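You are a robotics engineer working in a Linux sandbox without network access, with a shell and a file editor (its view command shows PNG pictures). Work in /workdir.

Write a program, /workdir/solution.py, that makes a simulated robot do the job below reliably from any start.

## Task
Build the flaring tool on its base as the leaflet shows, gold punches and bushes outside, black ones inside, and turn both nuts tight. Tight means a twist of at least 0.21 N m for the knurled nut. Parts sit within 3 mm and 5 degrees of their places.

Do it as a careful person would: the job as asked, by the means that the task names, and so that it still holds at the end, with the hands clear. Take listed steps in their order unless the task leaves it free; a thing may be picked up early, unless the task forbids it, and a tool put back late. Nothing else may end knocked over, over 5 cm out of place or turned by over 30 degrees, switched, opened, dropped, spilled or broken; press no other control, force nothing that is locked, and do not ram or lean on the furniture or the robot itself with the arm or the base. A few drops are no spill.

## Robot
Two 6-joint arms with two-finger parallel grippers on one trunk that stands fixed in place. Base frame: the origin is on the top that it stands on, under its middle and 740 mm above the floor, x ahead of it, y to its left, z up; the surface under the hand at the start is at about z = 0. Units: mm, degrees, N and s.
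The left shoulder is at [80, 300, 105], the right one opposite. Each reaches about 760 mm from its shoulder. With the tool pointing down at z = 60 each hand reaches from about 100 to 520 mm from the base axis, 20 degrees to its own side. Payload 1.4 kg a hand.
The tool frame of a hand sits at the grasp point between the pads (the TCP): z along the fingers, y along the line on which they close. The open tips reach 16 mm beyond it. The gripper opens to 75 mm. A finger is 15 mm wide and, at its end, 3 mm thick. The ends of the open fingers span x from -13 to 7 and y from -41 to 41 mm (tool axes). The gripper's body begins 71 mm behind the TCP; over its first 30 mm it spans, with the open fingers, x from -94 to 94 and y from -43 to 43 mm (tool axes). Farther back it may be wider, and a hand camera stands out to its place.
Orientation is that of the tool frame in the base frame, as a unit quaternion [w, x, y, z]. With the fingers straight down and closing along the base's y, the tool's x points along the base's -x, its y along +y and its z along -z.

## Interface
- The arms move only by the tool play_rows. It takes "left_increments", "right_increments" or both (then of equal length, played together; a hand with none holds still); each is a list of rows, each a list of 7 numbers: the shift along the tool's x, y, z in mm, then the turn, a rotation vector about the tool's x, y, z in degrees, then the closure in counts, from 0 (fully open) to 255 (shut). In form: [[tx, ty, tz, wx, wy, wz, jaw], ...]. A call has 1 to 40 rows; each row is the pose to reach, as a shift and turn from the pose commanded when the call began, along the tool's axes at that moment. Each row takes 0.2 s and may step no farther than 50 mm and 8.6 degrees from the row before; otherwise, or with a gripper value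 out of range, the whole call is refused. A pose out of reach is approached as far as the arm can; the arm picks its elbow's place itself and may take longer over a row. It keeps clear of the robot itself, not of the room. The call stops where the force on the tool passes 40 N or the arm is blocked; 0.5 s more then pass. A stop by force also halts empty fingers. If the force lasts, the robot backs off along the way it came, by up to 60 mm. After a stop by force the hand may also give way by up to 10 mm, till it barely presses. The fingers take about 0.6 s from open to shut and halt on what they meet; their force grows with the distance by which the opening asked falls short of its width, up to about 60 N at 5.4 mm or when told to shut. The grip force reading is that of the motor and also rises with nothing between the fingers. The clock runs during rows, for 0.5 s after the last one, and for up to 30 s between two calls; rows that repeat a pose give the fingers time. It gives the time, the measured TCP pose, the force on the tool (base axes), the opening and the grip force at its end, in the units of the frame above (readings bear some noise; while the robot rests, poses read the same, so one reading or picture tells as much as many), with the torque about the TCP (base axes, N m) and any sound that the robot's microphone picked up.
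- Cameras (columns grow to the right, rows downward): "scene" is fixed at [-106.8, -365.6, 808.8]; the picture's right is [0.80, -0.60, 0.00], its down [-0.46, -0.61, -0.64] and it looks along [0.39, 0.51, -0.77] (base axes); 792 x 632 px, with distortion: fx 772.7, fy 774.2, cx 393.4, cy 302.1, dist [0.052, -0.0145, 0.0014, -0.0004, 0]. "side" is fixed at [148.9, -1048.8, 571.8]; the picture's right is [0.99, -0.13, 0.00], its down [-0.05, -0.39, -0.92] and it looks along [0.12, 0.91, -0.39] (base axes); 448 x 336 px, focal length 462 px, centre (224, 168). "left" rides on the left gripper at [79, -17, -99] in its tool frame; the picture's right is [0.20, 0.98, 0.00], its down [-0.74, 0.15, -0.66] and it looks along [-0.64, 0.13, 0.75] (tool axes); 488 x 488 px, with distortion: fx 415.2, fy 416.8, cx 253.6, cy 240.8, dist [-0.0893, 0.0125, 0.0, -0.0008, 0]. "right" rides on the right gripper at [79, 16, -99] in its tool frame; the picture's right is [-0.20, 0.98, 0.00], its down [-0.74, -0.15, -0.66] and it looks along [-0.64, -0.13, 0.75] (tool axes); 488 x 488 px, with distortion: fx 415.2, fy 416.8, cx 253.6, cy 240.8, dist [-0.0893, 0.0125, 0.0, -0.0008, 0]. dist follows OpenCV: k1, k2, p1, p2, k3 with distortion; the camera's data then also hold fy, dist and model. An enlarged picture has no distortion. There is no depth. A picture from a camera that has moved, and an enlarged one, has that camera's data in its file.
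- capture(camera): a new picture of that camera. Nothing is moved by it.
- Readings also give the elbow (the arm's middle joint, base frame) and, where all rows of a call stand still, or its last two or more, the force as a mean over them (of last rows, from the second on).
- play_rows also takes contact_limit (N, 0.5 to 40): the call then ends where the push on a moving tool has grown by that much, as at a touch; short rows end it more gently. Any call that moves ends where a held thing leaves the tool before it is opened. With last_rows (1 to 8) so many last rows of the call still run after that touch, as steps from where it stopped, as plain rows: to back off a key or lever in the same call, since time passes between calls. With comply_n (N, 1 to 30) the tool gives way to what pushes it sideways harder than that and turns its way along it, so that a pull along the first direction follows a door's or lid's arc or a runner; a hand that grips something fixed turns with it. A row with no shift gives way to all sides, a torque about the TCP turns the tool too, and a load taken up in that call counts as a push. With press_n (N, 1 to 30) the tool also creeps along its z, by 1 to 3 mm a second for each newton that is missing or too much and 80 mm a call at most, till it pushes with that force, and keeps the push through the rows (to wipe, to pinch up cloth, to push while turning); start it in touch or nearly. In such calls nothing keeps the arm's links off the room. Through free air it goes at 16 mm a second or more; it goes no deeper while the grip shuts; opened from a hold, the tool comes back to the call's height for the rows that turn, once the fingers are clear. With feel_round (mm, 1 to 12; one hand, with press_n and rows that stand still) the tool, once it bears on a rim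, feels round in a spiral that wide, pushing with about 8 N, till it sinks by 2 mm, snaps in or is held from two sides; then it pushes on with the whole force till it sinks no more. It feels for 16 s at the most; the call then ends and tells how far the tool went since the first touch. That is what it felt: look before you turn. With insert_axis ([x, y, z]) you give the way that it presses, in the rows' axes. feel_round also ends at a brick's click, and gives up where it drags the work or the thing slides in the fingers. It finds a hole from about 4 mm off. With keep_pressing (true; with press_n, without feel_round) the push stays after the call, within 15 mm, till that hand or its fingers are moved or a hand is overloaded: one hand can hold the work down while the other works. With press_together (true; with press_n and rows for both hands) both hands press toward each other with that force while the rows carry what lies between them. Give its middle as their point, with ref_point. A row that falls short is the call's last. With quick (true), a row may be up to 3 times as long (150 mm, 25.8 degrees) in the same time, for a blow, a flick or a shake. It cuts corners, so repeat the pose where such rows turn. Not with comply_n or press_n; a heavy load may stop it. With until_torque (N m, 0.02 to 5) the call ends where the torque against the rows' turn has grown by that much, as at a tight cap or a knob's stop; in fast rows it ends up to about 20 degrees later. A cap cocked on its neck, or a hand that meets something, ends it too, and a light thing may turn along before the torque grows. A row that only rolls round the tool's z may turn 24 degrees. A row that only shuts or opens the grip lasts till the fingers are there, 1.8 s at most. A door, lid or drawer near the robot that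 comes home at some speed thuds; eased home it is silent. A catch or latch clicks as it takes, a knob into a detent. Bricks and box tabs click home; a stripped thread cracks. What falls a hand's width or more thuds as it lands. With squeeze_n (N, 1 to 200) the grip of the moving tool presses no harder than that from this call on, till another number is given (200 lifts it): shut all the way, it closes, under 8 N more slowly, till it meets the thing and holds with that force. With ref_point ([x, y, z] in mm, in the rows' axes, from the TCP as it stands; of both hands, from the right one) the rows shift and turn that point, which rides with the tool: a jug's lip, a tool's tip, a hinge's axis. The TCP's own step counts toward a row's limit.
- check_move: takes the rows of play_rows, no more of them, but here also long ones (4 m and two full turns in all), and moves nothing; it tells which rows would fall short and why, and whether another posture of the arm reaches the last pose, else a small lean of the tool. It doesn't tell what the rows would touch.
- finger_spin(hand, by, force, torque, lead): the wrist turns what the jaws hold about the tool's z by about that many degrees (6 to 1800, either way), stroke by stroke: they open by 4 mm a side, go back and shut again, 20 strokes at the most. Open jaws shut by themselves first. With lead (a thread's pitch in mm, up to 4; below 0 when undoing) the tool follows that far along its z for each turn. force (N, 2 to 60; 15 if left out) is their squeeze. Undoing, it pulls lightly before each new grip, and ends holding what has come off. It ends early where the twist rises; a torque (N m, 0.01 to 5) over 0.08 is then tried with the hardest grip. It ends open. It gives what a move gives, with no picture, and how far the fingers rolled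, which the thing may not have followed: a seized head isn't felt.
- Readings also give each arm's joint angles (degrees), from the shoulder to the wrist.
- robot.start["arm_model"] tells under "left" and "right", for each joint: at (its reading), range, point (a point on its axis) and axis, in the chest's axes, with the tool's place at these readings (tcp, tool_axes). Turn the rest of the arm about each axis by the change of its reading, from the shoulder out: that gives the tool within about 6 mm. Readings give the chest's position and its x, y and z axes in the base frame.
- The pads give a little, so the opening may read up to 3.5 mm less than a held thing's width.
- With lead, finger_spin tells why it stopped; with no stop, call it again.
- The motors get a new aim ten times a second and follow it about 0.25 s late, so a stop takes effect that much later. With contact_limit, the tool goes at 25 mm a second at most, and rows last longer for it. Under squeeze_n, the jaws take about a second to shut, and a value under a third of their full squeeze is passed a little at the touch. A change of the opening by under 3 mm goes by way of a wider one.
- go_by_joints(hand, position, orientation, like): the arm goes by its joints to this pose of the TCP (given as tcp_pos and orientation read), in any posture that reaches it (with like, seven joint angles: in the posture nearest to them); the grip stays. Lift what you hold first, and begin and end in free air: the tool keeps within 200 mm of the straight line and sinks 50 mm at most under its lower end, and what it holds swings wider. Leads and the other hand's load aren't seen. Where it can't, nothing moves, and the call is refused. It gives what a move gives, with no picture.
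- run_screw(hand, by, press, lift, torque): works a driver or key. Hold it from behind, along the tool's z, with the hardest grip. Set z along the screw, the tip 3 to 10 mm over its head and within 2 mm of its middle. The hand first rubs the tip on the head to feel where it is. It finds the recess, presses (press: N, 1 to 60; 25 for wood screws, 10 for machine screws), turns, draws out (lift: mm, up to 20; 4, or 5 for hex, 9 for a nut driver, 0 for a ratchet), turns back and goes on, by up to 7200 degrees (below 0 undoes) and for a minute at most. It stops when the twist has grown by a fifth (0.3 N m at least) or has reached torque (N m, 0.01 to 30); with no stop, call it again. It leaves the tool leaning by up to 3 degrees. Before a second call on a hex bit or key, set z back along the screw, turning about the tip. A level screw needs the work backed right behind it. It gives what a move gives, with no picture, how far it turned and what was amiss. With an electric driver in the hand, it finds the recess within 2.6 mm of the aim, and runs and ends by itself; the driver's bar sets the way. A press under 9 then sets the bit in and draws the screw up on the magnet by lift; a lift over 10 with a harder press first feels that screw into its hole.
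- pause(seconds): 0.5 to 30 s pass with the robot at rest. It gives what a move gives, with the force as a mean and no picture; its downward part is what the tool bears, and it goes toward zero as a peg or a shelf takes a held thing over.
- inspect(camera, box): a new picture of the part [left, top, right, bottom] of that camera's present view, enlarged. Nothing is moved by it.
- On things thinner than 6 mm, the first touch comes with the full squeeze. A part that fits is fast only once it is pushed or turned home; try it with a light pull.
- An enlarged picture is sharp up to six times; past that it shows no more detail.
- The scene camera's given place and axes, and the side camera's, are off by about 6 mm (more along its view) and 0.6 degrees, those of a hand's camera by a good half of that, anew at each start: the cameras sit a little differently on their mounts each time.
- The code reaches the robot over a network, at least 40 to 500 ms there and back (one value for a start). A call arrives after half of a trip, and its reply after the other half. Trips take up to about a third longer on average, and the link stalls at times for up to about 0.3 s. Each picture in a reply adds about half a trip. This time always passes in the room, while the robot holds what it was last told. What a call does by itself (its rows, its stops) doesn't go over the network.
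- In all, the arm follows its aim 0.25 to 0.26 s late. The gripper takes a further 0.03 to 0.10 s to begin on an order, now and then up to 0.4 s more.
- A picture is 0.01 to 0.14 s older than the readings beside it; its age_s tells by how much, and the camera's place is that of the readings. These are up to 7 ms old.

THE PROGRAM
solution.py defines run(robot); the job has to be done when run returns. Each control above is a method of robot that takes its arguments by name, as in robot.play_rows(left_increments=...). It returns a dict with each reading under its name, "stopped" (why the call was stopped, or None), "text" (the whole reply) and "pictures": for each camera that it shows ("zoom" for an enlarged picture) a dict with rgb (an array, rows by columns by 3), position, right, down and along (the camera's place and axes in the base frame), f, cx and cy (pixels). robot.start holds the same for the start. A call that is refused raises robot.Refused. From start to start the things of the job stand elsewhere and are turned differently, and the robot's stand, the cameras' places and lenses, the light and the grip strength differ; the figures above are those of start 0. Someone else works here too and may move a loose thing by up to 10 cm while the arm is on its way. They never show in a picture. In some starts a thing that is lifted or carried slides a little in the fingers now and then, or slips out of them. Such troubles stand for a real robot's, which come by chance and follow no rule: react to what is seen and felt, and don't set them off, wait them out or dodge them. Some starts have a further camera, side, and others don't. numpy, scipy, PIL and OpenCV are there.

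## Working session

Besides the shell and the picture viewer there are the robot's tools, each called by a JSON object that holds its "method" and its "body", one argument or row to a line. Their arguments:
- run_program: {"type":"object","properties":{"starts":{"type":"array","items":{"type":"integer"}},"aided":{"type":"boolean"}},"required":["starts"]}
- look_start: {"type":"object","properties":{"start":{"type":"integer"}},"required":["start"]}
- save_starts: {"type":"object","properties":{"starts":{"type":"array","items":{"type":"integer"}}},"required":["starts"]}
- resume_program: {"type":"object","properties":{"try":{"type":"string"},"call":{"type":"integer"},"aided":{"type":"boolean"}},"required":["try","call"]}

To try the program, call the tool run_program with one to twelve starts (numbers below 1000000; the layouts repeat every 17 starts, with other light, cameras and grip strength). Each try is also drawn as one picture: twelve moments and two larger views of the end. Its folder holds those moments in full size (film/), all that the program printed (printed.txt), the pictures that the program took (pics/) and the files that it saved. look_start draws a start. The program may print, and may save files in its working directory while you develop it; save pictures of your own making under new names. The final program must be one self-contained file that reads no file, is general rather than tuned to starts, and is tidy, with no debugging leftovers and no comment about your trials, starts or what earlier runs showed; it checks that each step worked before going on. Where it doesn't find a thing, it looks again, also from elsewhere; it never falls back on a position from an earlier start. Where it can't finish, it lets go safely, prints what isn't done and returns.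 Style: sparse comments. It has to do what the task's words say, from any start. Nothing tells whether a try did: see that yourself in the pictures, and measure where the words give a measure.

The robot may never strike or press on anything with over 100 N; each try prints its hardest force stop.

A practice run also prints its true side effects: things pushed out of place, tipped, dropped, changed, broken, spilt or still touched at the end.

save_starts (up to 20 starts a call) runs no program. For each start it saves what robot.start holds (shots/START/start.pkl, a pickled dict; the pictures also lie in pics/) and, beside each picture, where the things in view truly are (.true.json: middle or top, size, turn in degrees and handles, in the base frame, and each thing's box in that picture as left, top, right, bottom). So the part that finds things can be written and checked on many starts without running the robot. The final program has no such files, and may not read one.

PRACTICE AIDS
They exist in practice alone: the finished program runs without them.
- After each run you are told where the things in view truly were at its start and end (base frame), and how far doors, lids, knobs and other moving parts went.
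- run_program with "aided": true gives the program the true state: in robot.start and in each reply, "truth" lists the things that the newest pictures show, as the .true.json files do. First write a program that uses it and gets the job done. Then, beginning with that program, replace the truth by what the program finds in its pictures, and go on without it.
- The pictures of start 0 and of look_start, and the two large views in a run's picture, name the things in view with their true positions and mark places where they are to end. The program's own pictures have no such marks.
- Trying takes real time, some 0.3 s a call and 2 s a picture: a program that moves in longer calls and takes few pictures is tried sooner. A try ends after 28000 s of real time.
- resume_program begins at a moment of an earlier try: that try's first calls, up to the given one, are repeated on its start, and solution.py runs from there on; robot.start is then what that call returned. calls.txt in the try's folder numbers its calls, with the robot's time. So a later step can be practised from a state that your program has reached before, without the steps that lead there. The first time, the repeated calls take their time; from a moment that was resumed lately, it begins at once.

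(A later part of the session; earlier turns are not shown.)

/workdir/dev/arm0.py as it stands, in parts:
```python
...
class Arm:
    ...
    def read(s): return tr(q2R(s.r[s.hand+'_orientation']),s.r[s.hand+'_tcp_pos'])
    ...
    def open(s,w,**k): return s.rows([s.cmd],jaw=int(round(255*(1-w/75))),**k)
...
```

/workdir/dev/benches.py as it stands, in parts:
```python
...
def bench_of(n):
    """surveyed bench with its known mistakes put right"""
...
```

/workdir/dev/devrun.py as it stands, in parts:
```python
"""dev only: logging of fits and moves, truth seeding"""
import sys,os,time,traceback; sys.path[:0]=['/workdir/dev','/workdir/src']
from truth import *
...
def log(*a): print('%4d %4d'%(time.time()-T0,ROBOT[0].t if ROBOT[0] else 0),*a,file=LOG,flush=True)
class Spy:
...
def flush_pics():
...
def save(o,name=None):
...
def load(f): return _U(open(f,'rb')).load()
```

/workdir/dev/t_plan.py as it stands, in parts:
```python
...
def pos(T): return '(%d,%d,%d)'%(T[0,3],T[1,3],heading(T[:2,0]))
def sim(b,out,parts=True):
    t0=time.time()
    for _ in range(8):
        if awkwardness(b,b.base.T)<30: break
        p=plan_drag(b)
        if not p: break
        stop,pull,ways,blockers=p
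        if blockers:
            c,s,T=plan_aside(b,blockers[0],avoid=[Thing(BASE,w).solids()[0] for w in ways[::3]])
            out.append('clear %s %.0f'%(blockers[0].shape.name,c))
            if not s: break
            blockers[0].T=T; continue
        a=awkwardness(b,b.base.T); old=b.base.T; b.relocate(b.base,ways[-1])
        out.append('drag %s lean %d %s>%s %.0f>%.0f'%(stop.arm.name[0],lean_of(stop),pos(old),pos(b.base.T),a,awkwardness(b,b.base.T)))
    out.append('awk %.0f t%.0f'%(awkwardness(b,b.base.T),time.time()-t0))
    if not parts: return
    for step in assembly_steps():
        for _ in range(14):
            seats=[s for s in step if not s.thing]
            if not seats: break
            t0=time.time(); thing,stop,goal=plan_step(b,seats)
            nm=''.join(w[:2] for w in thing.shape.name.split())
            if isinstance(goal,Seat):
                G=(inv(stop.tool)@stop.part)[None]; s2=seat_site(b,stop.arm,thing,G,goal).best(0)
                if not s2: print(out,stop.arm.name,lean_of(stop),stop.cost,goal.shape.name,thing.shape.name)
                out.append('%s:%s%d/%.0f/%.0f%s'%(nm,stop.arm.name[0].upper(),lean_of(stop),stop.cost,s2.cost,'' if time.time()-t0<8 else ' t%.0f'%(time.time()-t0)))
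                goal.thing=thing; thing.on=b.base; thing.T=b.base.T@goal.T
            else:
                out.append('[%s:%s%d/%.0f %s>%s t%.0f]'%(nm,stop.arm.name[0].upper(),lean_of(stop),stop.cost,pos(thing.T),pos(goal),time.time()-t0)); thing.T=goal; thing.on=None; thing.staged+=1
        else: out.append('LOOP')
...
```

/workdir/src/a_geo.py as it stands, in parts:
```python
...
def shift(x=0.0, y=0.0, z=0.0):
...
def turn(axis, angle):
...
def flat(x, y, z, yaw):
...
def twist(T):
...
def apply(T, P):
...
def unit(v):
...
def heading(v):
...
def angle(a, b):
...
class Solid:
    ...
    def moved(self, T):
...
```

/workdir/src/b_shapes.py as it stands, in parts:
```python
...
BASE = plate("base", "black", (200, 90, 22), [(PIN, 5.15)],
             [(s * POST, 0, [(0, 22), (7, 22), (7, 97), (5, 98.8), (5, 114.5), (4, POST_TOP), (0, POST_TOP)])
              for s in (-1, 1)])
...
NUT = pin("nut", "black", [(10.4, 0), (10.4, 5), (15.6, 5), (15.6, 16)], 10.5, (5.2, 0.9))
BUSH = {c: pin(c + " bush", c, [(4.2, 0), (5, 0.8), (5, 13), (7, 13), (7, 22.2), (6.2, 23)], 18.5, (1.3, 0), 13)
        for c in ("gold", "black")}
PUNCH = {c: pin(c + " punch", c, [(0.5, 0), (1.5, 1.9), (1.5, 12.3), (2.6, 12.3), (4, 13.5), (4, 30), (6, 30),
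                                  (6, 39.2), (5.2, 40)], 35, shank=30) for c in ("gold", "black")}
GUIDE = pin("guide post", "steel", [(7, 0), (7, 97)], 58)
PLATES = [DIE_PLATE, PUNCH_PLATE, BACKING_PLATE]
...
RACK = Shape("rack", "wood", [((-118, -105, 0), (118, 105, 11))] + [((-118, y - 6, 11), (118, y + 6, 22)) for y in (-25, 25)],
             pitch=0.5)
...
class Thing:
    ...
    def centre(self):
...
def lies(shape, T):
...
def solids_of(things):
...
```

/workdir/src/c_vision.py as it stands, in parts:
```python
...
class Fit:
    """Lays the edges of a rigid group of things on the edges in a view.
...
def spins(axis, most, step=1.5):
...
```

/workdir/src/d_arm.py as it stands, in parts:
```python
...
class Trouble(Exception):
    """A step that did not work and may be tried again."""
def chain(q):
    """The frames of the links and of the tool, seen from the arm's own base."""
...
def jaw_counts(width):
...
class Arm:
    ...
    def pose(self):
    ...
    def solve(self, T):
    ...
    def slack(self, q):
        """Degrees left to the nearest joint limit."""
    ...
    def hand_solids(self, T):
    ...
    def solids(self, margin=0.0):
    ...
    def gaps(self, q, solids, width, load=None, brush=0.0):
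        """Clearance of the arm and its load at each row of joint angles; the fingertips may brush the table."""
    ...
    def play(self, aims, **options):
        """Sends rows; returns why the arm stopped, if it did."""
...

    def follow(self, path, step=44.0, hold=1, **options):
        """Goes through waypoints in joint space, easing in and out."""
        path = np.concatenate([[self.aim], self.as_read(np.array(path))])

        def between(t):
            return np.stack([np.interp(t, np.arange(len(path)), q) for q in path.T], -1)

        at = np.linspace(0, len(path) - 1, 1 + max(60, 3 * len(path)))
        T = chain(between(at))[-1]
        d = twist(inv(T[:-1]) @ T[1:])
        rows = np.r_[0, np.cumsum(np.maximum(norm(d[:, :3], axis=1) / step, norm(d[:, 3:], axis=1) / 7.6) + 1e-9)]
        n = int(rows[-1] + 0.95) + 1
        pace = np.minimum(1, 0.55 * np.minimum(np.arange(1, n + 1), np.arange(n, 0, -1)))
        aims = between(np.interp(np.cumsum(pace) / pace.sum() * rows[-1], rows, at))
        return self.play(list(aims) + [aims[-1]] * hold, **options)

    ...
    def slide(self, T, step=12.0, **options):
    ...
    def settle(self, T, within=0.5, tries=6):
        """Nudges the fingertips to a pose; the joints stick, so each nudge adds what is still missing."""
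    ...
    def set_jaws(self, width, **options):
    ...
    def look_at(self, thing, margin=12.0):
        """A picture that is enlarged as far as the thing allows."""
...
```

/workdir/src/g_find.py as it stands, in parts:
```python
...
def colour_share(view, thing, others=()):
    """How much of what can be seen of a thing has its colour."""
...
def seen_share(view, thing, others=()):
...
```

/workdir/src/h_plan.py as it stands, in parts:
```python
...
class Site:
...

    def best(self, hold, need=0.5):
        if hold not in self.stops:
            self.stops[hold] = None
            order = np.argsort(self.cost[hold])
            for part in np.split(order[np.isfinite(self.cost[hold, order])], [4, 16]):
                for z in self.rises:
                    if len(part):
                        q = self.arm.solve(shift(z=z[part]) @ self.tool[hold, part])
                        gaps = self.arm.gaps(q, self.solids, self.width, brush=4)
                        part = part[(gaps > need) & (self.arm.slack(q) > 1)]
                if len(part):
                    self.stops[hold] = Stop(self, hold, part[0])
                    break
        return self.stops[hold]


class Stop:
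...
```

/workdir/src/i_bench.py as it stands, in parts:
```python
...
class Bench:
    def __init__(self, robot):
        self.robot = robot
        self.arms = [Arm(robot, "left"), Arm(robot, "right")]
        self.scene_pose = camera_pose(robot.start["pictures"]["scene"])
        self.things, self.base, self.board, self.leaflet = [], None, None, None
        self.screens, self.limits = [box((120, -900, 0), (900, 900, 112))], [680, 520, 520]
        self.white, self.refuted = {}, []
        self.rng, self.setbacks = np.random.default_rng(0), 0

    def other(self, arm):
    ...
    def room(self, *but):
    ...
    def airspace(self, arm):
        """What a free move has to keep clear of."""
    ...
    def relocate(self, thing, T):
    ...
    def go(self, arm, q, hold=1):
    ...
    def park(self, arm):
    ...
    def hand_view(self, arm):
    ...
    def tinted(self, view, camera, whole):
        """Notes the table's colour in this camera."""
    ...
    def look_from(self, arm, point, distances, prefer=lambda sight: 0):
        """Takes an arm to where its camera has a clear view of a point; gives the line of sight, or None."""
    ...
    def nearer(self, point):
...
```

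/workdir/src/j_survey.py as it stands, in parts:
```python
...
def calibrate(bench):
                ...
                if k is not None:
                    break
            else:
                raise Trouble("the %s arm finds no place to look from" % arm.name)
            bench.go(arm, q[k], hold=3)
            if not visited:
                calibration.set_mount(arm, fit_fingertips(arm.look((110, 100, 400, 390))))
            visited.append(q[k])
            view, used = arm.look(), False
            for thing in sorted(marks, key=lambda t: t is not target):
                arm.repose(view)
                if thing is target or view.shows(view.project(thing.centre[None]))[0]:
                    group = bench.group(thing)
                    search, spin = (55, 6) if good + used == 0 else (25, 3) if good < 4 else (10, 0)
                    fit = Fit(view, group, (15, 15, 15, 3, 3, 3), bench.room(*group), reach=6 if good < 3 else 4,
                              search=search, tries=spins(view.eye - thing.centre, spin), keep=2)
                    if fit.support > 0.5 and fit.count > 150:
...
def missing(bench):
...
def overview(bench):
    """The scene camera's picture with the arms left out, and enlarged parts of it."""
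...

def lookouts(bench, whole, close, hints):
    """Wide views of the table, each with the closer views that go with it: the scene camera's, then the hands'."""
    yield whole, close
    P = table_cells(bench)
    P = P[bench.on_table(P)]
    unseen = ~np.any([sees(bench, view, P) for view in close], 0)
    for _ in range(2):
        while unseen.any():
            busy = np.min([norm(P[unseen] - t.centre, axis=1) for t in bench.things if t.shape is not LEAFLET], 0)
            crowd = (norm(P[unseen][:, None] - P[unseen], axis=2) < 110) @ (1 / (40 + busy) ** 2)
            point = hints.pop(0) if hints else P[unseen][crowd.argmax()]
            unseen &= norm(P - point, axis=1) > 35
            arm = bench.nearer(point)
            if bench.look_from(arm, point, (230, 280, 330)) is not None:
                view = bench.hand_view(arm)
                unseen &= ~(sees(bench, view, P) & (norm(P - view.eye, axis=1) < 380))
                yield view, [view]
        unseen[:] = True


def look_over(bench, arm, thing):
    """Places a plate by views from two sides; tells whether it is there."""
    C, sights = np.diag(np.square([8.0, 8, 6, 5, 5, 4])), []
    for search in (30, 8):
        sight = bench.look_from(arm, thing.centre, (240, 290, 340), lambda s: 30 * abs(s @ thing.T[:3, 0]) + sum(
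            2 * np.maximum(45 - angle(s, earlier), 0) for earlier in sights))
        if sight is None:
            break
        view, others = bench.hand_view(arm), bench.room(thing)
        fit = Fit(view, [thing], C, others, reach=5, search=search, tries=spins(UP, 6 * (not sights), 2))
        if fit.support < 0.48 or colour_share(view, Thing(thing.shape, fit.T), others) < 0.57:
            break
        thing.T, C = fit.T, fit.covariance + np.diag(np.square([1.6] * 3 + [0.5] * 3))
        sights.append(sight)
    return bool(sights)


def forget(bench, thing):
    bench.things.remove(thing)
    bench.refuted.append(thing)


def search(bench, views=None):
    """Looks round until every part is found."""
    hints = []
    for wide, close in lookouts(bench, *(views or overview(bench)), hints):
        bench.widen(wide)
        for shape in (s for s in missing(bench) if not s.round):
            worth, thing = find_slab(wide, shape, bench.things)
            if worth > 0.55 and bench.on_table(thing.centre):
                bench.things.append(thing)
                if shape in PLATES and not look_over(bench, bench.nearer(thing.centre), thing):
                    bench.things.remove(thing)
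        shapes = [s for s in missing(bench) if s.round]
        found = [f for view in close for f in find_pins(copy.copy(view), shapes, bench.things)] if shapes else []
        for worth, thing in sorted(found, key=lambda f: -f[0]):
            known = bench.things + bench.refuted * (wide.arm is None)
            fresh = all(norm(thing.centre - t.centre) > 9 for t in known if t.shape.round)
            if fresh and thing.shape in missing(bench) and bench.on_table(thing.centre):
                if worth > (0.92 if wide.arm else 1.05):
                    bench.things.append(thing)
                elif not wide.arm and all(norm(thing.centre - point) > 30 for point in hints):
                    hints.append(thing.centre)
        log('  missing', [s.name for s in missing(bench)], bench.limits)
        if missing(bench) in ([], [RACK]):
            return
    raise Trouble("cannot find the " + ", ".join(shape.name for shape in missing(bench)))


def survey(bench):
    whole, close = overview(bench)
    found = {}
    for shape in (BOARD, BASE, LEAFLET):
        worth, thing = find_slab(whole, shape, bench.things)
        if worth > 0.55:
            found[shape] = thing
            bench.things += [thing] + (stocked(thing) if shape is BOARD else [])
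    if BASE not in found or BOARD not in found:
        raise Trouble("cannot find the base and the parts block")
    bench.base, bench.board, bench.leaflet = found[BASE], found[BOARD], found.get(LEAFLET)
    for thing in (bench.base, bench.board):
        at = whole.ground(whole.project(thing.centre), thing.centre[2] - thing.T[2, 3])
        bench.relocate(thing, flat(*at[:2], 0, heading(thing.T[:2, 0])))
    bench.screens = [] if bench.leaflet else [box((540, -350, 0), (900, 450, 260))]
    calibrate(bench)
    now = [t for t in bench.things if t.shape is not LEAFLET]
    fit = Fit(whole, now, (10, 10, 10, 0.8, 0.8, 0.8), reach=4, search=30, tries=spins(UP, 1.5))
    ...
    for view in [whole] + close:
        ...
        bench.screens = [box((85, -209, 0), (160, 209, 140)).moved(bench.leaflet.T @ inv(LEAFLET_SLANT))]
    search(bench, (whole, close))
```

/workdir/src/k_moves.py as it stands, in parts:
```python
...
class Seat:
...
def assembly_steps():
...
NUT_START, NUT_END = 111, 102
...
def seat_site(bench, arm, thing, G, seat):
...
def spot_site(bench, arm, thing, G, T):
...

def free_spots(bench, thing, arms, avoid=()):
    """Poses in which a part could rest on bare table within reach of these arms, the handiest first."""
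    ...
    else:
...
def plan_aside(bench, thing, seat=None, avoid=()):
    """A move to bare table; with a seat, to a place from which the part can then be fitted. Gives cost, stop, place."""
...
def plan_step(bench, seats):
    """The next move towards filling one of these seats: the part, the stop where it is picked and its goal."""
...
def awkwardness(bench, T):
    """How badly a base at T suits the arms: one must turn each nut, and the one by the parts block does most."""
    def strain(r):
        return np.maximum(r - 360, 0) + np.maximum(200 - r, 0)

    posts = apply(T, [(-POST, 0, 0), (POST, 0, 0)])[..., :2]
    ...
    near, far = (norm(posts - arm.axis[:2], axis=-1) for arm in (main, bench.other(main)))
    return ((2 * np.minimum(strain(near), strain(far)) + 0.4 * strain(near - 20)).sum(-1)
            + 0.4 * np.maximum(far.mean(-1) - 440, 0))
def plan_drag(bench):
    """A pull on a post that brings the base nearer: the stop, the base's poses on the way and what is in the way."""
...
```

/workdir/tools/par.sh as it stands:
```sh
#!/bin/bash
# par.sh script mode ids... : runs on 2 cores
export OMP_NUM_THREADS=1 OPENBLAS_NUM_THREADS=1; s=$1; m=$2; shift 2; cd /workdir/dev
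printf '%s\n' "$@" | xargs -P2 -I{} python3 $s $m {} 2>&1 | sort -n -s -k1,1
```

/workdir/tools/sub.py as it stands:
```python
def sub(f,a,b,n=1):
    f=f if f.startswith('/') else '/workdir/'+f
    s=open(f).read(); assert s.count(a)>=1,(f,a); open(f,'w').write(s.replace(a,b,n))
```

```bash
cd /workdir; PYTHONPATH=tools python3 - <<'E'
from sub import sub
sub('src/h_plan.py','def best(self, hold, need=0.5):','def best(self, hold, need=0.6):')
sub('src/h_plan.py','''        if hold not in self.stops:
            self.stops[hold] = None''','''        if (hold, need) not in self.stops:
            self.stops[hold, need] = None''')
sub('src/h_plan.py','self.stops[hold] = Stop(self, hold, part[0])','self.stops[hold, need] = Stop(self, hold, part[0])')
sub('src/h_plan.py','return self.stops[hold]','return self.stops[hold, need]')
sub('src/d_arm.py','def follow(self, path, step=44.0, hold=1, **options):','def follow(self, path, step=44.0, hold=1, degrees=7.6, **options):')
sub('src/d_arm.py','norm(d[:, 3:], axis=1) / 7.6)','norm(d[:, 3:], axis=1) / degrees)')
sub('src/i_bench.py','self.white, self.refuted = {}, []','self.white, self.refuted, self.hints = {}, [], []')
s=open('src/j_survey.py').read()
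a=s.index('def look_over('); b=s.index('def forget(')
s=s[:a]+'''def look_over(bench, thing, spin=6):
    """Places a plate, the base or the parts block by views from two sides; tells whether it is there."""
    loose, group, sights = thing.shape in PLATES, bench.group(thing), []
    freedom = np.array([1, 1, 1, 1, 1, 1] if loose else [1, 1, 0.05, 0.01, 0.01, 1])
    C, arm = np.diag(np.square(freedom * (8 + spin, 8 + spin, 6, 5, 5, spin))), bench.nearer(thing.centre)
    for search in (24 + spin, 8):
        for arm in (arm, bench.other(arm)):
            sight = bench.look_from(arm, thing.centre, (240, 290, 340), lambda s: 30 * abs(s @ thing.T[:3, 0]) + sum(
                2 * np.maximum(45 - angle(s, earlier), 0) for earlier in sights))
            if sight is not None:
                break
        else:
            break
        view, others = bench.hand_view(arm), bench.room(*group)
        fit = Fit(view, group, C, others, reach=5, search=search, tries=spins(UP, spin * (not sights), 2))
        if fit.support < 0.48 or (loose and colour_share(view, Thing(thing.shape, fit.T), others) < 0.57):
            break
        bench.relocate(thing, fit.T if loose else flat(*fit.T[:2, 3], 0, heading(fit.T[:2, 0])))
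        C = fit.covariance + np.diag(np.square(freedom * ([1.6] * 3 + [0.5] * 3)))
        sights.append(sight)
    return bool(sights)


'''+s[b:]
open('src/j_survey.py','w').write(s)
sub('src/j_survey.py','look_over(bench, bench.nearer(thing.centre), thing)','look_over(bench, thing)')
sub('src/j_survey.py','''    bench.things.remove(thing)
    bench.refuted.append(thing)
''','''    bench.things.remove(thing)
    bench.refuted.append(thing)
    bench.hints.append(thing.centre)
''')
sub('src/j_survey.py','def lookouts(bench, whole, close, hints):','def lookouts(bench, whole, close):')
sub('src/j_survey.py','point = hints.pop(0) if hints else','point = bench.hints.pop(0) if bench.hints else')
sub('src/j_survey.py','''def search(bench, views=None):
    """Looks round until every part is found."""
    hints = []
    for wide, close in lookouts(bench, *(views or overview(bench)), hints):''','''def search(bench, whole, close):
    """Looks round until every part is found."""
    for wide, close in lookouts(bench, whole, close):''')
sub('src/j_survey.py','''for point in hints):
                    hints.append(thing.centre)''','''for point in bench.hints):
                    bench.hints.append(thing.centre)''')
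sub('src/j_survey.py','''        if missing(bench) in ([], [RACK]):
            return
    raise Trouble("cannot find the " + ", ".join(shape.name for shape in missing(bench)))
''','''        if missing(bench) in ([], [RACK]):
            break
    bench.hints = []
''')
sub('src/j_survey.py','''    whole, close = overview(bench)
    found = {}''','''    bench.things, found = [], {}
    whole, close = overview(bench)''')
sub('src/j_survey.py','    search(bench, (whole, close))','    bench.surveyed = True\n    search(bench, whole, close)')
sub('src/j_survey.py','view, used = arm.look(), False','view, used = bench.hand_view(arm), False')
sub('src/i_bench.py','self.rng, self.setbacks = np.random.default_rng(0), 0','self.rng, self.setbacks, self.surveyed = np.random.default_rng(0), 0, False')
E
cat >> src/k_moves.py <<'E'


NUT_HOLD = shift(z=11) @ DOWN @ shift(z=-NUT.grip)


def plan_strokes(bench, centre):
    """The arm that can turn a nut farthest in one stroke, where the stroke begins and how long it is."""
    options = []
    for arm, yaws in itertools.product(bench.arms, [np.arange(720, 0, -5)]):
        fine = np.all([arm.slack(arm.solve(shift(*centre[:2], z) @ turn(2, yaws) @ inv(NUT_HOLD))) > least
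                       for z, least in ((NUT_END, 4), (NUT_START, 4), (NUT_START + 18, 0.5))], 0)
        runs = np.split(yaws, np.flatnonzero(~fine))
        options += [(run[1] - run[-1], run[1], arm) for run in runs if len(run) > 2]
    span, yaw, arm = max(options, key=lambda o: o[0], default=(0, 0, None))
    return arm, yaw, span
E
cat > src/l_skills.py <<'E'
from k_moves import *


# ---------------------------------------------------------------- picking and placing

DITHERS = [(0, 0), (0, 0), (1.5, 0), (-1.5, 0), (0, 1.2), (0, -1.2), (3, 0), (-3, 0)]
PITCH = np.array([0.0, 1.0, 0.0])


def see_held(bench, arm):
    """Measures how the part sits between the fingers; tells whether it has shifted much."""
    thing, before = arm.held, arm.grasp
    if arm.width < 2:
        raise Trouble("the %s has slipped out" % thing.shape.name)
    thing.T = arm.pose @ arm.grasp
    view = arm.look_at(thing)
    thing.T, view.mask, fits = view.tool @ arm.grasp, 0 * view.mask, []
    for spread, search, most in (((1.5, 0.3, 0.8, 0.7, 2, 0.7), 5, 3), ((6, 0.4, 4, 1, 8, 1), 18, 30)):
        fits.append(Fit(view, [thing], spread, arm.hand_solids(view.tool) + bench.room(), view.tool[:3, :3], 1.5, search,
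                        spins(PITCH, most, 3)))
        if fits[0].support > 0.68:
            break
    fit = fits[-1] if fits[-1].support > fits[0].support + 0.08 else fits[0]
    if fit.support > 0.45:
        thing.T, arm.grasp = fit.T, inv(view.tool) @ fit.T
    arm.load = np.c_[apply(arm.grasp, thing.shape.spheres[:, :3]), thing.shape.spheres[:, 3]]
    return norm(apply(arm.grasp, thing.shape.hull) - apply(before, thing.shape.hull), axis=1).max() > 4


def see_base(bench, arm, search=0.0, but=None):
    """How the base seems moved, seen from where the arm is."""
    group = [t for t in bench.group(bench.base) if t is not but]
    others = bench.room(*group) + (arm.held.solids() if arm.held else [])
    return Fit(arm.look(), group, (3, 3, 1, 0.3, 0.3, 1), others, reach=3, search=search, keep=2)


def check_colour(bench, view, thing):
    for family in (BUSH, PUNCH):
        if thing.shape in family.values():
            share = {s: colour_share(view, Thing(s, thing.T), bench.room(thing)) for s in family.values()}
            log('  colour', thing.shape.name, [round(v, 2) for v in share.values()])
            if max(share.values()) > share[thing.shape] + 0.3:
                thing.shape = max(share, key=share.get)
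                raise Trouble("this is a %s" % thing.shape.name)


def go_above(bench, stop):
    bench.park(bench.other(stop.arm))
    if not stop.arm.held:
        stop.arm.jaw = jaw_counts(stop.width)
    bench.go(stop.arm, stop.arm.solve(shift(z=stop.rise) @ stop.tool), hold=3)


def close_on(arm, shape, width, **options):
    arm.set_jaws(0, **options)
    arm.play([arm.aim] * 2)
    log('  grip', arm.width)
    if abs(arm.width - shape.width + 1.5) > 3.5:
        arm.set_jaws(width, squeeze_n=200)
        raise Trouble("the jaws did not close on the %s" % shape.name)


def pick(bench, thing, stop):
    arm, shape, tool = stop.arm, thing.shape, stop.tool
    go_above(bench, stop)
    spread = (5, 5, 0.7, 0.7, 0.7, 4) if shape.round else (1.5, 1.5, 1.5, 0.4, 0.4, 0.6)
    for search, height in ((12 if shape.round else 5, 22), (4, 1)):
        view = bench.tinted(arm.look_at(thing, search + 8), arm.name, False)
        fit = Fit(view, [thing], spread, bench.room(thing), search=search, tries=spins(UP, 12 * lies(shape, thing.T), 4))
        if fit.support < 0.45 and (height > 1 or seen_share(view, thing, bench.room(thing)) > 0.5):
            forget(bench, thing)
            raise Trouble("the %s is not where it was" % shape.name)
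        thing.T, tool = fit.T, fit.move @ tool
        if height > 1:
            check_colour(bench, view, thing)
            stopped = arm.slide(shift(z=height) @ tool, 14)
        else:
            stopped = arm.slide(shift(z=height) @ tool, 5, contact_limit=16)
        if stopped and arm.pose[2, 3] > tool[2, 3] + 3:
            raise Trouble("the fingers met something beside the %s" % shape.name)
    arm.settle(tool, 0.7, 4)
    log('  at', twist(inv(tool) @ arm.pose))
    close_on(arm, shape, stop.width)
    slip = inv(arm.pose) @ tool
    arm.held, arm.grasp = thing, shift(slip[0, 3], 0, slip[2, 3]) @ inv(stop.tool) @ stop.part
    thing.on, arm.load = arm, None
    if arm.slide(shift(z=stop.rise) @ arm.pose, 10):
        raise Trouble("the %s did not come up" % shape.name)
    see_held(bench, arm)


def stop_at(site):
    return site.best(0) or site.best(0, -0.9)


def let_go(bench, arm, stop, T, on=None):
    thing = arm.held
    arm.set_jaws(stop.width)
    arm.play([arm.aim] * 2)
    thing.T, thing.on, arm.held, arm.load = T, on, None, None
    arm.slide(shift(z=max(30, stop.rise - stop.drop)) @ arm.pose, 12)


def lay_down(bench, arm, wanted=()):
    """Sets the held part on bare table, at the wanted place if that can be done."""
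    thing = arm.held
    for T in itertools.chain(wanted, free_spots(bench, thing, [arm], arm.grasp)[:200]):
        stop = stop_at(spot_site(bench, arm, thing, arm.grasp[None], T))
        if stop:
            break
    else:
        raise Trouble("no place to lay down the %s" % thing.shape.name)
    go_above(bench, stop)
    see_held(bench, arm)
    tool = stop.part @ inv(arm.grasp)
    arm.slide(shift(z=8) @ tool, 12)
    arm.slide(shift(z=-1.5) @ tool, 3, contact_limit=10)
    if arm.width < 2:
        raise Trouble("the %s has slipped out" % thing.shape.name)
    let_go(bench, arm, stop, shift(*((arm.pose @ arm.grasp)[:2, 3] - stop.part[:2, 3])) @ stop.part)
    thing.staged += 1
    if thing.shape.round:
        fit = Fit(arm.look_at(thing, 30), [thing], (8, 8, 0.7, 0.7, 0.7, 12), bench.room(thing), search=20,
                  tries=spins(UP, 32 * lies(thing.shape, thing.T), 4))
        if fit.support < 0.45:
            forget(bench, thing)
            raise Trouble("the %s did not stay where it was put" % thing.shape.name)
        thing.T = fit.T


def insert(bench, arm, seat, stop, dither):
    """Lowers the held part through its gates; tells whether it got home."""
    def tool(height):
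        return move @ shift(z=height) @ stop.part @ inv(arm.grasp)

    def miss(height):
        return (arm.pose @ arm.grasp)[:3, 3] - (tool(height) @ arm.grasp)[:3, 3]

    fit = see_base(bench, arm, 10)
    if fit.support < 0.4:
        raise Trouble("the base is not where it was")
    move = fit.move
    if arm.slide(tool(seat.gates[0] + 3), 4):
        return False
    arm.held.T = arm.pose @ arm.grasp
    across = unit(arm.pose[:2, 1])
    move = shift(*(dither[0] * across[::-1] * (1, -1) + dither[1] * across)) @ see_base(bench, arm, 6).move
    for gate in seat.gates:
        arm.slide(tool(gate + 3), 4, contact_limit=16)
        arm.settle(tool(gate + 2), 0.5, 4)
        log('  at gate', gate, miss(gate + 2))
        goal = max(gate - 7, stop.drop)
        arm.slide(tool(goal), 2.5, contact_limit=16)
        log('  probe', miss(goal), arm.reply[arm.name + '_contact_force'])
        if miss(goal)[2] > min(3.5, 0.6 * (gate - goal)):
            return False
    for wiggle in ((0, 0), (0.8, 0), (-0.8, 0.8), (0, -0.8)):
        arm.slide(shift(*wiggle) @ tool(stop.drop - 1), 5, contact_limit=14)
        log('  home', miss(stop.drop), arm.reply[arm.name + '_contact_force'])
        if miss(stop.drop)[2] < 2.5:
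            break
        arm.slide(shift(z=2) @ arm.pose, 3)
    if norm(apply(move, bench.base.centre) - bench.base.centre) > 2.5:
        T = move @ bench.base.T
        bench.relocate(bench.base, flat(*T[:2, 3], 0, heading(T[:2, 0])))
    return True


def see_seated(bench, arm, thing, here):
    """How far above its place on the base a part is seen, or None; the first look may be from where the hand is."""
    sights, seen = [], None
    for look in range(3):
        if look or not here:
            sights.append(bench.look_from(arm, thing.centre, (200, 240, 280), lambda s: 3 * abs(angle(s, UP) - 50) + sum(
                2 * np.maximum(60 - angle(s, earlier), 0) for earlier in sights if earlier is not None)))
        base = see_base(bench, arm, 8, but=thing)
        fit = Fit(base.view, [Thing(thing.shape, base.move @ thing.T)], (0.3, 0.3, 8, 0.5, 0.5, 0.5),
                  [s.moved(base.move) for s in solids_of(base.things)], reach=2, search=20)
        if fit.support > 0.5 and fit.covariance[2, 2] < 1 and norm(fit.x[:2]) < 1.5:
            seen = fit.x[2]
            if abs(seen) < 2:
                break
    return seen


def fit_in(bench, arm, seat):
    thing, name = arm.held, seat.shape.name
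    for dither in DITHERS:
        stop = stop_at(seat_site(bench, arm, thing, arm.grasp[None], seat))
        if stop is None:
            raise Trouble("the %s cannot be fitted as it is held" % name)
        log('  place', stop.cost, stop.drop, arm.solve(stop.tool))
        go_above(bench, stop)
        if not see_held(bench, arm):
            if insert(bench, arm, seat, stop, dither):
                break
            arm.slide(shift(z=(shift(z=stop.rise) @ stop.tool)[2, 3] - arm.pose[2, 3]) @ arm.pose, 6)
    else:
        raise Trouble("the %s does not go in" % name)
    let_go(bench, arm, stop, bench.base.T @ seat.T, bench.base)
    height = see_seated(bench, arm, thing, True)
    if height is None:
        forget(bench, thing)
        raise Trouble("the %s is not in its place" % name)
    if height > 2.5:
        thing.T, thing.on = shift(z=height) @ thing.T, None
        raise Trouble("the %s has not gone home" % name)
    seat.thing = thing


def drag(bench, stop, pull, way):
    """Slides the base over the table by one of its posts."""
    arm = stop.arm
    go_above(bench, stop)
    fit = see_base(bench, arm, 12)
    tool = fit.move @ stop.tool
    if fit.support < 0.45 or arm.slide(tool, 5, contact_limit=16):
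        raise Trouble("the base is not where it was")
    close_on(arm, GUIDE, stop.width, squeeze_n=25)
    arm.slide(pull @ arm.pose, 7)
    log('  dragged', (arm.pose - pull @ tool)[:3, 3], arm.reply[arm.name + '_contact_force'])
    share = norm((arm.pose - tool)[:2, 3]) / norm(pull[:2, 3])
    bench.relocate(bench.base, way[round(min(share, 1) * (len(way) - 1))])
    arm.set_jaws(stop.width + 10, squeeze_n=200)
    arm.slide(shift(z=stop.rise) @ arm.pose, 10)
    if not look_over(bench, bench.base, 30):
        raise Trouble("the base is not where it was drawn to")


TWIST = 0.45


def tighten(bench, nut):
    """Turns a nut down stroke by stroke until two strokes running end at once against its twist."""
    def grip(angle=0.0):
        return shift(*nut.T[:2, 3], nut.T[2, 3] - 0.5) @ turn(2, yaw - angle) @ inv(NUT_HOLD)

    def arc(start, end, lead):
        return arm.solve(np.array([shift(z=-lead * a / 360) @ grip(a)
                                   for a in np.linspace(start, end, int(abs(end - start) / 4) + 2)[1:]]))

    arm, yaw, span = plan_strokes(bench, nut.centre)
    if span < 45:
        raise Trouble("no arm can turn this nut")
    bench.park(bench.other(arm))
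    arm.jaw, stops = jaw_counts(NUT.width + 12), 0
    bench.go(arm, arm.solve(shift(z=18) @ grip()), hold=3)
    for _ in range(int(4000 / span) + 4):
        view = arm.look_at(nut)
        view.mask[:] = 0
        fit = Fit(view, [nut], (1.5, 1.5, 2, 0.3, 0.3, 0.1), arm.hand_solids(view.tool) + bench.room(nut), search=6)
        if fit.support < 0.4:
            raise Trouble("the nut is not where it was")
        nut.T = shift(*fit.T[:3, 3])
        near_end = nut.T[2, 3] < NUT_END + 3
        arm.slide(grip(), 4)
        arm.settle(grip(), 1.0, 2)
        close_on(arm, NUT, NUT.width + 12)
        moment = arm.reply[arm.name + "_moment"][2]
        stopped = arm.follow(arc(0, span, 1.5), hold=0, degrees=2.5 if stops else 4 if near_end else 7.6, until_torque=TWIST)
        turned = (yaw - heading((arm.pose @ NUT_HOLD)[:2, 0]) + 30) % 360 - 30
        moment = arm.reply[arm.name + "_moment"][2] - moment
        log('  stroke', nut.T[:3, 3], round(turned), round(moment, 2), stopped)
        stops = stops + 1 if stopped and (turned < 40 or not stops) else int(bool(stopped))
        arm.set_jaws(NUT.width + 12)
        if stops > 1 and near_end:
            arm.slide(shift(z=25) @ arm.pose, 8)
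            return
        arm.follow(arc(turned, 0, 0), hold=2)
    raise Trouble("the nut does not get tight")
E
cat > src/m_main.py <<'E'
from l_skills import *


# ---------------------------------------------------------------- the job

def withdraw(bench, arm):
    """Lifts a hand clear and leaves it empty."""
    arm.play([arm.aim] * 3)
    if arm.held and arm.width < 2:
        arm.held.T = arm.pose @ arm.grasp
        bench.things.remove(arm.held)
        bench.hints.append(arm.held.centre * (1, 1, 0))
        arm.held = arm.load = None
    if not arm.held and arm.jaw == 255:
        arm.set_jaws(arm.width + 12, squeeze_n=200)
    ups = shift(z=np.arange(0, 120, 8)) @ arm.pose
    ups = ups[:max(1, np.cumprod(arm.slack(arm.solve(ups)) > 0).sum())]
    clear = arm.gaps(arm.solve(ups), bench.airspace(arm), arm.width, arm.load) > 8
    if not clear[0]:
        arm.slide(ups[clear.argmax() if clear.any() else -1], 8)
    if arm.held:
        see_held(bench, arm)
        lay_down(bench, arm)


def find_again(bench, view, thing):
    """Checks where the base or the parts block is, and follows it if it has been moved."""
    group = bench.group(thing)
    for search, spin in ((6, 0), (130, 45)):
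        fit = Fit(view, group, (search, search, 1, 0.1, 0.1, 1 + spin), bench.room(*group), reach=4, search=search,
                  tries=spins(UP, spin, 3))
        if fit.support > 0.55:
            if norm(fit.x) > 4:
                bench.relocate(thing, flat(*fit.T[:2, 3], 0, heading(fit.T[:2, 0])))
                look_over(bench, thing)
            return
    look_over(bench, thing, 30)


def recover(bench, seats):
    """Empties the hands and finds out anew where everything is."""
    for arm in bench.arms:
        withdraw(bench, arm)
    if bench.surveyed:
        views = overview(bench)
        for thing in (bench.base, bench.board):
            find_again(bench, views[0], thing)
        for seat in seats:
            if not seat.thing and seat.shape in missing(bench):
                thing = Thing(seat.shape, bench.base.T @ seat.T, bench.base)
                height = see_seated(bench, bench.nearer(thing.centre), thing, False)
                if height is not None and abs(height) < 2:
                    seat.thing = thing
                    bench.things.append(thing)
        if missing(bench) not in ([], [RACK]):
            search(bench, *views)


def carry(bench, thing, stop, goal):
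    log('==', thing.shape.name, stop.arm.name, thing.centre, 'seat' if isinstance(goal, Seat) else goal[:3, 3], round(stop.cost), twist(inv(stop.tool) @ stop.part @ shift(z=thing.shape.grip) @ DOWN))
    pick(bench, thing, stop)
    if isinstance(goal, Seat):
        fit_in(bench, stop.arm, goal)
    else:
        lay_down(bench, stop.arm, [goal])


def check_plate(bench, thing):
    if thing.shape in PLATES and not look_over(bench, thing):
        forget(bench, thing)
        raise Trouble("the %s is not where it was" % thing.shape.name)


def bring_near(bench):
    """Slides the base to where the arms can work on it, after clearing its way."""
    for _ in range(10):
        plan = awkwardness(bench, bench.base.T) > 45 and plan_drag(bench)
        if not plan:
            return
        stop, pull, ways, blockers = plan
        checkpoint(bench)
        if blockers:
            check_plate(bench, blockers[0])
            _, stop, T = plan_aside(bench, blockers[0], avoid=[Thing(BASE, way).solids()[0] for way in ways[::3]])
            if not stop:
                raise Trouble("the %s is in the way of the base" % blockers[0].shape.name)
            carry(bench, blockers[0], stop, T)
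        else:
            log('== drag', stop.arm.name, pull[:2, 3], twist(bench.base.T), twist(ways[9]), twist(ways[-1]))
            drag(bench, stop, pull, ways[10:])
            log('   now', twist(bench.base.T))


def fill(bench, seats):
    for _ in range(5 * len(seats)):
        empty = [seat for seat in seats if not seat.thing]
        if not empty:
            return
        parts = [thing for seat in empty for thing in bench.loose(seat.shape)]
        if not parts:
            raise Trouble("cannot find the %s" % empty[0].shape.name)
        checkpoint(bench)
        check_plate(bench, parts[0])
        carry(bench, *plan_step(bench, empty))
    if not all(seat.thing for seat in seats):
        raise Trouble("the %s does not get to its place" % seats[0].shape.name)


def persist(bench, job, seats=()):
    """Does a job; after a setback it takes stock and tries again."""
    for bench.setbacks in range(10):
        try:
            if bench.setbacks:
                recover(bench, seats)
            return job()
        except (Trouble, bench.robot.Refused) as trouble:
            print("Setback:", trouble)
            log('SETBACK', trouble)
    raise Trouble("too many setbacks")


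def leave(bench):
    for arm, action in itertools.product(bench.arms, (functools.partial(withdraw, bench), bench.park)):
        try:
            action(arm)
        except (Trouble, bench.robot.Refused) as trouble:
            print("While leaving:", trouble)


def run(robot):
    bench, tight = Bench(robot), []
    steps = bench.steps = assembly_steps()
    bench = resumed(bench); steps = bench.steps
    try:
        persist(bench, lambda: bench.surveyed or survey(bench))
        persist(bench, lambda: bring_near(bench))
        for seats in steps:
            persist(bench, lambda: fill(bench, seats), seats)
        for seat in steps[-1]:
            checkpoint(bench)
            persist(bench, lambda: tighten(bench, seat.thing))
            tight.append(seat)
        print("Done: the tool is built and both nuts are tight.")
    except Trouble as trouble:
        undone = [seat.shape.name for seats in steps for seat in seats if not seat.thing]
        print("Not done (%s). Not fitted: %s. Nuts not tight: %d." % (trouble, ", ".join(undone) or "none", 2 - len(tight)))
    finally:
        leave(bench)
E
PYTHONPATH=tools python3 - <<'E'
from sub import sub
sub('src/k_moves.py','def free_spots(bench, thing, arms, avoid=()):','def free_spots(bench, thing, arms, avoid=()):')
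sub('src/l_skills.py','free_spots(bench, thing, [arm], arm.grasp)[:200]','free_spots(bench, thing, [arm])[:200]')
sub('dev/t_plan.py',"s2=seat_site(b,stop.arm,thing,G,goal).best(0)","s2=seat_site(b,stop.arm,thing,G,goal).best(0,0.5)")
sub('dev/t_plan.py',"<30: break","<THR: break")
sub('dev/t_plan.py',"def sim(","THR=float(os.environ.get('THR',45))\ndef sim(")
sub('dev/t_plan.py',"    if not parts: return","    for x in (-80,80):\n        a,y,sp=plan_strokes(b,apply(b.base.T,(x,0,0))); out.append('%s%d'%(a and a.name[0],sp))\n    if not parts: return")
E
cat >> dev/devrun.py <<'E'
RESUME=[None]
def checkpoint(bench): flush_pics(); save(bench); log('checkpoint',ROBOT[0].n)
def resumed(bench):
    if RESUME[0]:
        b=load(RESUME[0]); b.steps=getattr(b,'steps',bench.steps); return b
    return bench
builtins.checkpoint=checkpoint; builtins.resumed=resumed
E
cat > dev/sol_full.py <<'E'
import sys,os,shutil; sys.path[:0]=['/workdir/dev','/workdir/src']
from devrun import *
import m_main
RESUME_FROM=None
def run(robot):
    robot=Spy(robot)
    if RESUME_FROM: RESUME[0]='/workdir/runs/%s/state/%d.pkl'%RESUME_FROM; robot.n=RESUME_FROM[1]
    try: m_main.run(robot)
    except Exception as e: log(traceback.format_exc()); print('CRASH',repr(e))
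    flush_pics(); log('calls',robot.n)
E
THR=75 tools/par.sh t_plan.py drag $(seq 0 16) | sed 's/.*awk/awk/' | paste -sd'|'
```

```text
awk 16 t0 None0 l200|awk 34 t11 r240 r235|awk 18 t3 r20 None0|awk 0 t5 r235 l45|awk 38 t0 r235 r235|awk 69 t0 l5 l235|awk 31 t0 r25 l235|awk 0 t5 l70 l240|awk 21 t5 r15 r235|awk 0 t5 r235 l85|awk 53 t0 l50 l20|awk 27 t5 r40 l240|awk 0 t5 l45 l240|awk 7 t7 l240 r235|awk 0 t0 l235 l235|awk 14 t8 l30 r235|awk 0 t0 l105 None0
```

```bash
cd /workdir/dev; cat > /tmp/sp.py <<'E'
import sys; sys.path.insert(0,'/workdir/dev')
from benches import *
for n in (0,2,16):
  b=bench_of(n); arm=b.arms[0]; print(n,arm.errors[:10])
  for cons in (((102,4),(111,4),(129,.5)),((102,4),(111,4)),((102,2),(111,2)),((102,.5),(111,.5)),((111,-1),)):
    out=[]
    for r in range(180,441,20):
        yaws=np.arange(720,0,-5); c=arm.axis+r*np.array([.7,-.7,0])/.99
        fine=np.all([arm.slack(arm.solve(shift(*c[:2],z)@turn(2,yaws)@inv(NUT_HOLD)))>l for z,l in cons],0)
        out.append('%d:%d'%(r,max([len(x)-2 for x in np.split(yaws,np.flatnonzero(~fine))])*5))
    print(cons[-1],' '.join(out))
for r in (200,300,340,380,420):
    c=arm.axis+r*np.array([.7,-.7,0])/.99; q=arm.solve(shift(*c[:2],111)@turn(2,np.array([135,225,255]))@inv(NUT_HOLD)); print(r,q.round(0).tolist())
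print(b.robot)
import pickle; s=pickle.load(open('/workdir/shots/0/start.pkl','rb')); print([j['range'] for j in s['arm_model']['left']['joints']] if 'joints' in s['arm_model']['left'] else s['arm_model']['left'])
E
python3 /tmp/sp.py
```

```text
0 [-0.9  0.8 -0.  -2.7  1.4 -0.6 -0.   0.   0.1  0.8]
(129, 0.5) 180:140 200:190 220:240 240:240 260:235 280:235 300:90 320:50 340:20 360:-5 380:-5 400:-5 420:-5 440:-5
(111, 4) 180:160 200:210 220:240 240:240 260:235 280:235 300:235 320:65 340:30 360:5 380:-5 400:-5 420:-5 440:-5
(111, 2) 180:225 200:245 220:245 240:240 260:240 280:240 300:240 320:240 340:75 360:40 380:15 400:-5 420:-5 440:-5
(111, 0.5) 180:250 200:250 220:245 240:245 260:245 280:240 300:240 320:240 340:240 360:60 380:30 400:5 420:-5 440:-5
(111, -1) 180:255 200:250 220:250 240:250 260:245 280:245 300:245 320:240 340:240 360:85 380:50 400:20 420:-5 440:-5
2 [-0.3 -0.4  0.3 -2.5 -0.7 -1.8  0.   0.   0.5  1.2]
(129, 0.5) 180:140 200:200 220:240 240:235 260:235 280:235 300:105 320:55 340:30 360:0 380:-5 400:-5 420:-5 440:-5
(111, 4) 180:160 200:210 220:240 240:235 260:235 280:235 300:235 320:75 340:40 360:15 380:-5 400:-5 420:-5 440:-5
(111, 2) 180:230 200:245 220:245 240:245 260:240 280:240 300:235 320:235 340:80 360:45 380:20 400:-5 420:-5 440:-5
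(111, 0.5) 180:255 200:245 220:245 240:245 260:245 280:245 300:240 320:240 340:240 360:65 380:35 400:10 420:-5 440:-5
(111, -1) 180:255 200:255 220:250 240:245 260:245 280:245 300:245 320:245 340:245 360:95 380:50 400:25 420:0 440:-5
16 [-1.1 -0.2  0.1 -2.9 -0.3  0.6  0.   0.   0.2  0.5]
(129, 0.5) 180:120 200:180 220:230 240:240 260:240 280:240 300:80 320:40 340:10 360:-5 380:-5 400:-5 420:-5 440:-5
(111, 4) 180:150 200:200 220:240 240:240 260:240 280:240 300:235 320:55 340:25 360:0 380:-5 400:-5 420:-5 440:-5
(111, 2) 180:220 200:250 220:240 240:240 260:240 280:240 300:240 320:240 340:70 360:35 380:10 400:-5 420:-5 440:-5
(111, 0.5) 180:250 200:250 220:250 240:245 260:240 280:240 300:240 320:240 340:115 360:60 380:30 400:5 420:-5 440:-5
(111, -1) 180:250 200:250 220:250 240:250 260:250 280:245 300:240 320:240 340:240 360:80 380:45 400:20 420:-5 440:-5
200 [[-45.0, -25.0, 123.0, 83.0, 0.0, -180.0], [-57.0, -14.0, 115.0, 79.0, 0.0, 78.0], [-54.0, -10.0, 112.0, 78.0, 0.0, 51.0]]
300 [[-45.0, -3.0, 106.0, 77.0, 0.0, -180.0], [-53.0, 7.0, 95.0, 78.0, 0.0, 82.0], [-51.0, 12.0, 90.0, 78.0, 0.0, 54.0]]
340 [[-45.0, 6.0, 97.0, 77.0, 0.0, -180.0], [-52.0, 16.0, 85.0, 79.0, 0.0, 83.0], [-51.0, 21.0, 78.0, 81.0, 0.0, 54.0]]
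380 [[-45.0, 15.0, 87.0, 79.0, 0.0, -180.0], [-51.0, 26.0, 72.0, 83.0, 0.0, 84.0], [-50.0, 31.0, 63.0, 86.0, 0.0, 55.0]]
420 [[-45.0, 24.0, 74.0, 82.0, 0.0, -180.0], [-51.0, 37.0, 54.0, 89.0, 0.0, 84.0], [-50.0, 45.0, 40.0, 95.0, 0.0, 55.0]]
None
{'at': [0.22, 24.91, 0.0, 72.59, 82.79, 89.73, 0.46], 'range': [[-148.0, 173.0], [-88.0, 118.0], [0.0, 0.0], [2.0, 175.0], [-88.0, 88.0], [2.0, 178.0], [-118.0, 118.0]], 'point': [[60.0, 300.0, -40.9], [80.0, 299.9, 0.0], [80.0, 299.9, 0.0], [191.2, 299.5, 239.5], [441.9, 298.5, 267.0], [481.0, 298.4, 192.8], [441.4, 298.4, 157.7]], 'axis': [[0.0, 0.0, -1.0], [0.0038, 1.0, 0.0], [0.0, 0.0, 0.0], [0.0038, 1.0, 0.0], [0.0038, 1.0, 0.0], [1.0, -0.0038, -0.0051], [0.0052, 0.0047, 1.0]], 'slides': [False, False, False, False, False, False, False], 'tcp': [396.7, 297.6, 26.9], 'tool_axes': [[-1.0, -0.0042, 0.0052], [-0.0042, 1.0, -0.0047], [-0.0052, -0.0047, -1.0]]}
```

```bash
cd /workdir; PYTHONPATH=tools python3 - <<'E'
from sub import sub
s=open('src/k_moves.py').read()
a=s.index('    options = []\n    for arm, yaws in')
s=s[:a]+'''    yaws, options = np.arange(720, 0, -5), []
    for arm in bench.arms:
        low, high, above = (arm.slack(arm.solve(shift(*centre[:2], z) @ turn(2, yaws) @ inv(NUT_HOLD)))
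                            for z in (NUT_END, NUT_START, NUT_START + 18))
        fine = np.minimum(low, high) > 1.2
        options += [(5 * np.cumprod(fine[k + 1:]).sum(), yaws[k], arm) for k in np.flatnonzero(fine & (above > 1.2))]
    span, yaw, arm = max(options, key=lambda o: o[0], default=(0, 0, None))
    return arm, yaw, span
'''
open('src/k_moves.py','w').write(s)
sub('src/k_moves.py','''    def strain(r):
        return np.maximum(r - 360, 0) + np.maximum(200 - r, 0)
''','''    def strain(r, most):
        return np.maximum(r - most, 0) + np.maximum(200 - r, 0)
''')
sub('src/k_moves.py','''    return ((2 * np.minimum(strain(near), strain(far)) + 0.4 * strain(near - 20)).sum(-1)''','''    return ((2 * np.minimum(strain(near, 320), strain(far, 320)) + 0.4 * strain(near, 400)).sum(-1)''')
sub('src/l_skills.py','''        if stops > 1 and near_end:
            arm.slide(shift(z=25) @ arm.pose, 8)
            return
        arm.follow(arc(turned, 0, 0), hold=2)
''','''        arm.follow(arc(turned, 0, 0), hold=2)
        if stops > 1 and near_end:
            arm.slide(shift(z=25) @ grip(), 8)
            return
''')
sub('src/l_skills.py','if span < 45:','if span < 30:')
E
THR=45 tools/par.sh t_plan.py drag $(seq 0 16) | sed 's/ lean [-0-9]*//g'
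```

```text
0 drag r (263,106,148)>(195,102,177) 86>0 awk 0 t0 l240 l205
1 clear die plate 8 clear black punch 13 clear gold punch 12 drag r (474,-115,59)>(202,-89,-13) 707>26 awk 26 t12 r245 r240
2 clear gold punch 13 clear gold punch 12 drag l (377,119,90)>(205,59,14) 248>0 awk 0 t7 l240 l235
3 clear punch plate 8 drag l (433,155,74)>(216,-1,29) 419>53 drag l (216,-1,29)>(218,12,42) 53>0 awk 0 t4 r245 l240
4 drag r (430,-171,-2)>(195,-100,-19) 458>30 awk 30 t0 r245 r245
5 drag r (272,43,176)>(160,-42,-139) 144>25 awk 25 t0 l240 r245
6 drag r (312,92,77)>(263,36,52) 111>4 awk 4 t0 r240 l235
7 clear gold punch 14 drag l (457,50,97)>(211,41,-171) 643>35 awk 35 t4 l95 l240
8 clear die plate 9 drag r (494,-76,104)>(234,-73,-172) 863>72 drag r (234,-73,-172)>(185,-79,-172) 72>9 awk 9 t4 r240 r235
9 clear die plate 9 drag l (391,208,93)>(215,20,39) 197>0 awk 0 t4 l240 l240
10 drag l (359,113,49)>(215,70,13) 194>0 awk 0 t0 l245 l235
11 clear die plate 8 clear black punch 12 drag r (478,-100,106)>(207,-61,-179) 759>31 awk 31 t9 r235 r240
12 clear dowel 5 drag l (463,-45,102)>(195,55,167) 695>36 awk 36 t5 l240 l240
13 clear punch plate 8 drag r (518,-135,93)>(275,-174,2) 903>142 clear punch plate 8 drag r (275,-174,2)>(181,-24,-62) 142>11 awk 11 t7 l245 r240
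14 awk 0 t0 l240 l240
15 clear punch plate 8 clear die plate 7 drag l (454,166,-85)>(249,-3,-148) 506>94 drag l (249,-3,-148)>(244,16,-125) 94>0 awk 0 t8 l235 r240
16 drag l (262,56,14)>(256,72,37) 77>0 awk 0 t0 l240 l240
```

```bash
cd /workdir; cp dev/sol_full.py solution.py; cat > dev/t_mock.py <<'E'
import sys,os; sys.path[:0]=['/workdir/dev','/workdir/src']
os.makedirs('/tmp/w',exist_ok=True); os.chdir('/tmp/w')
import devrun, m_main
E
python3 dev/t_mock.py && python3 -m pyflakes src/*.py 2>&1 | grep -v "may be undefined\|unable to detect" | head
```

```text
python3.13: No module named pyflakes
```

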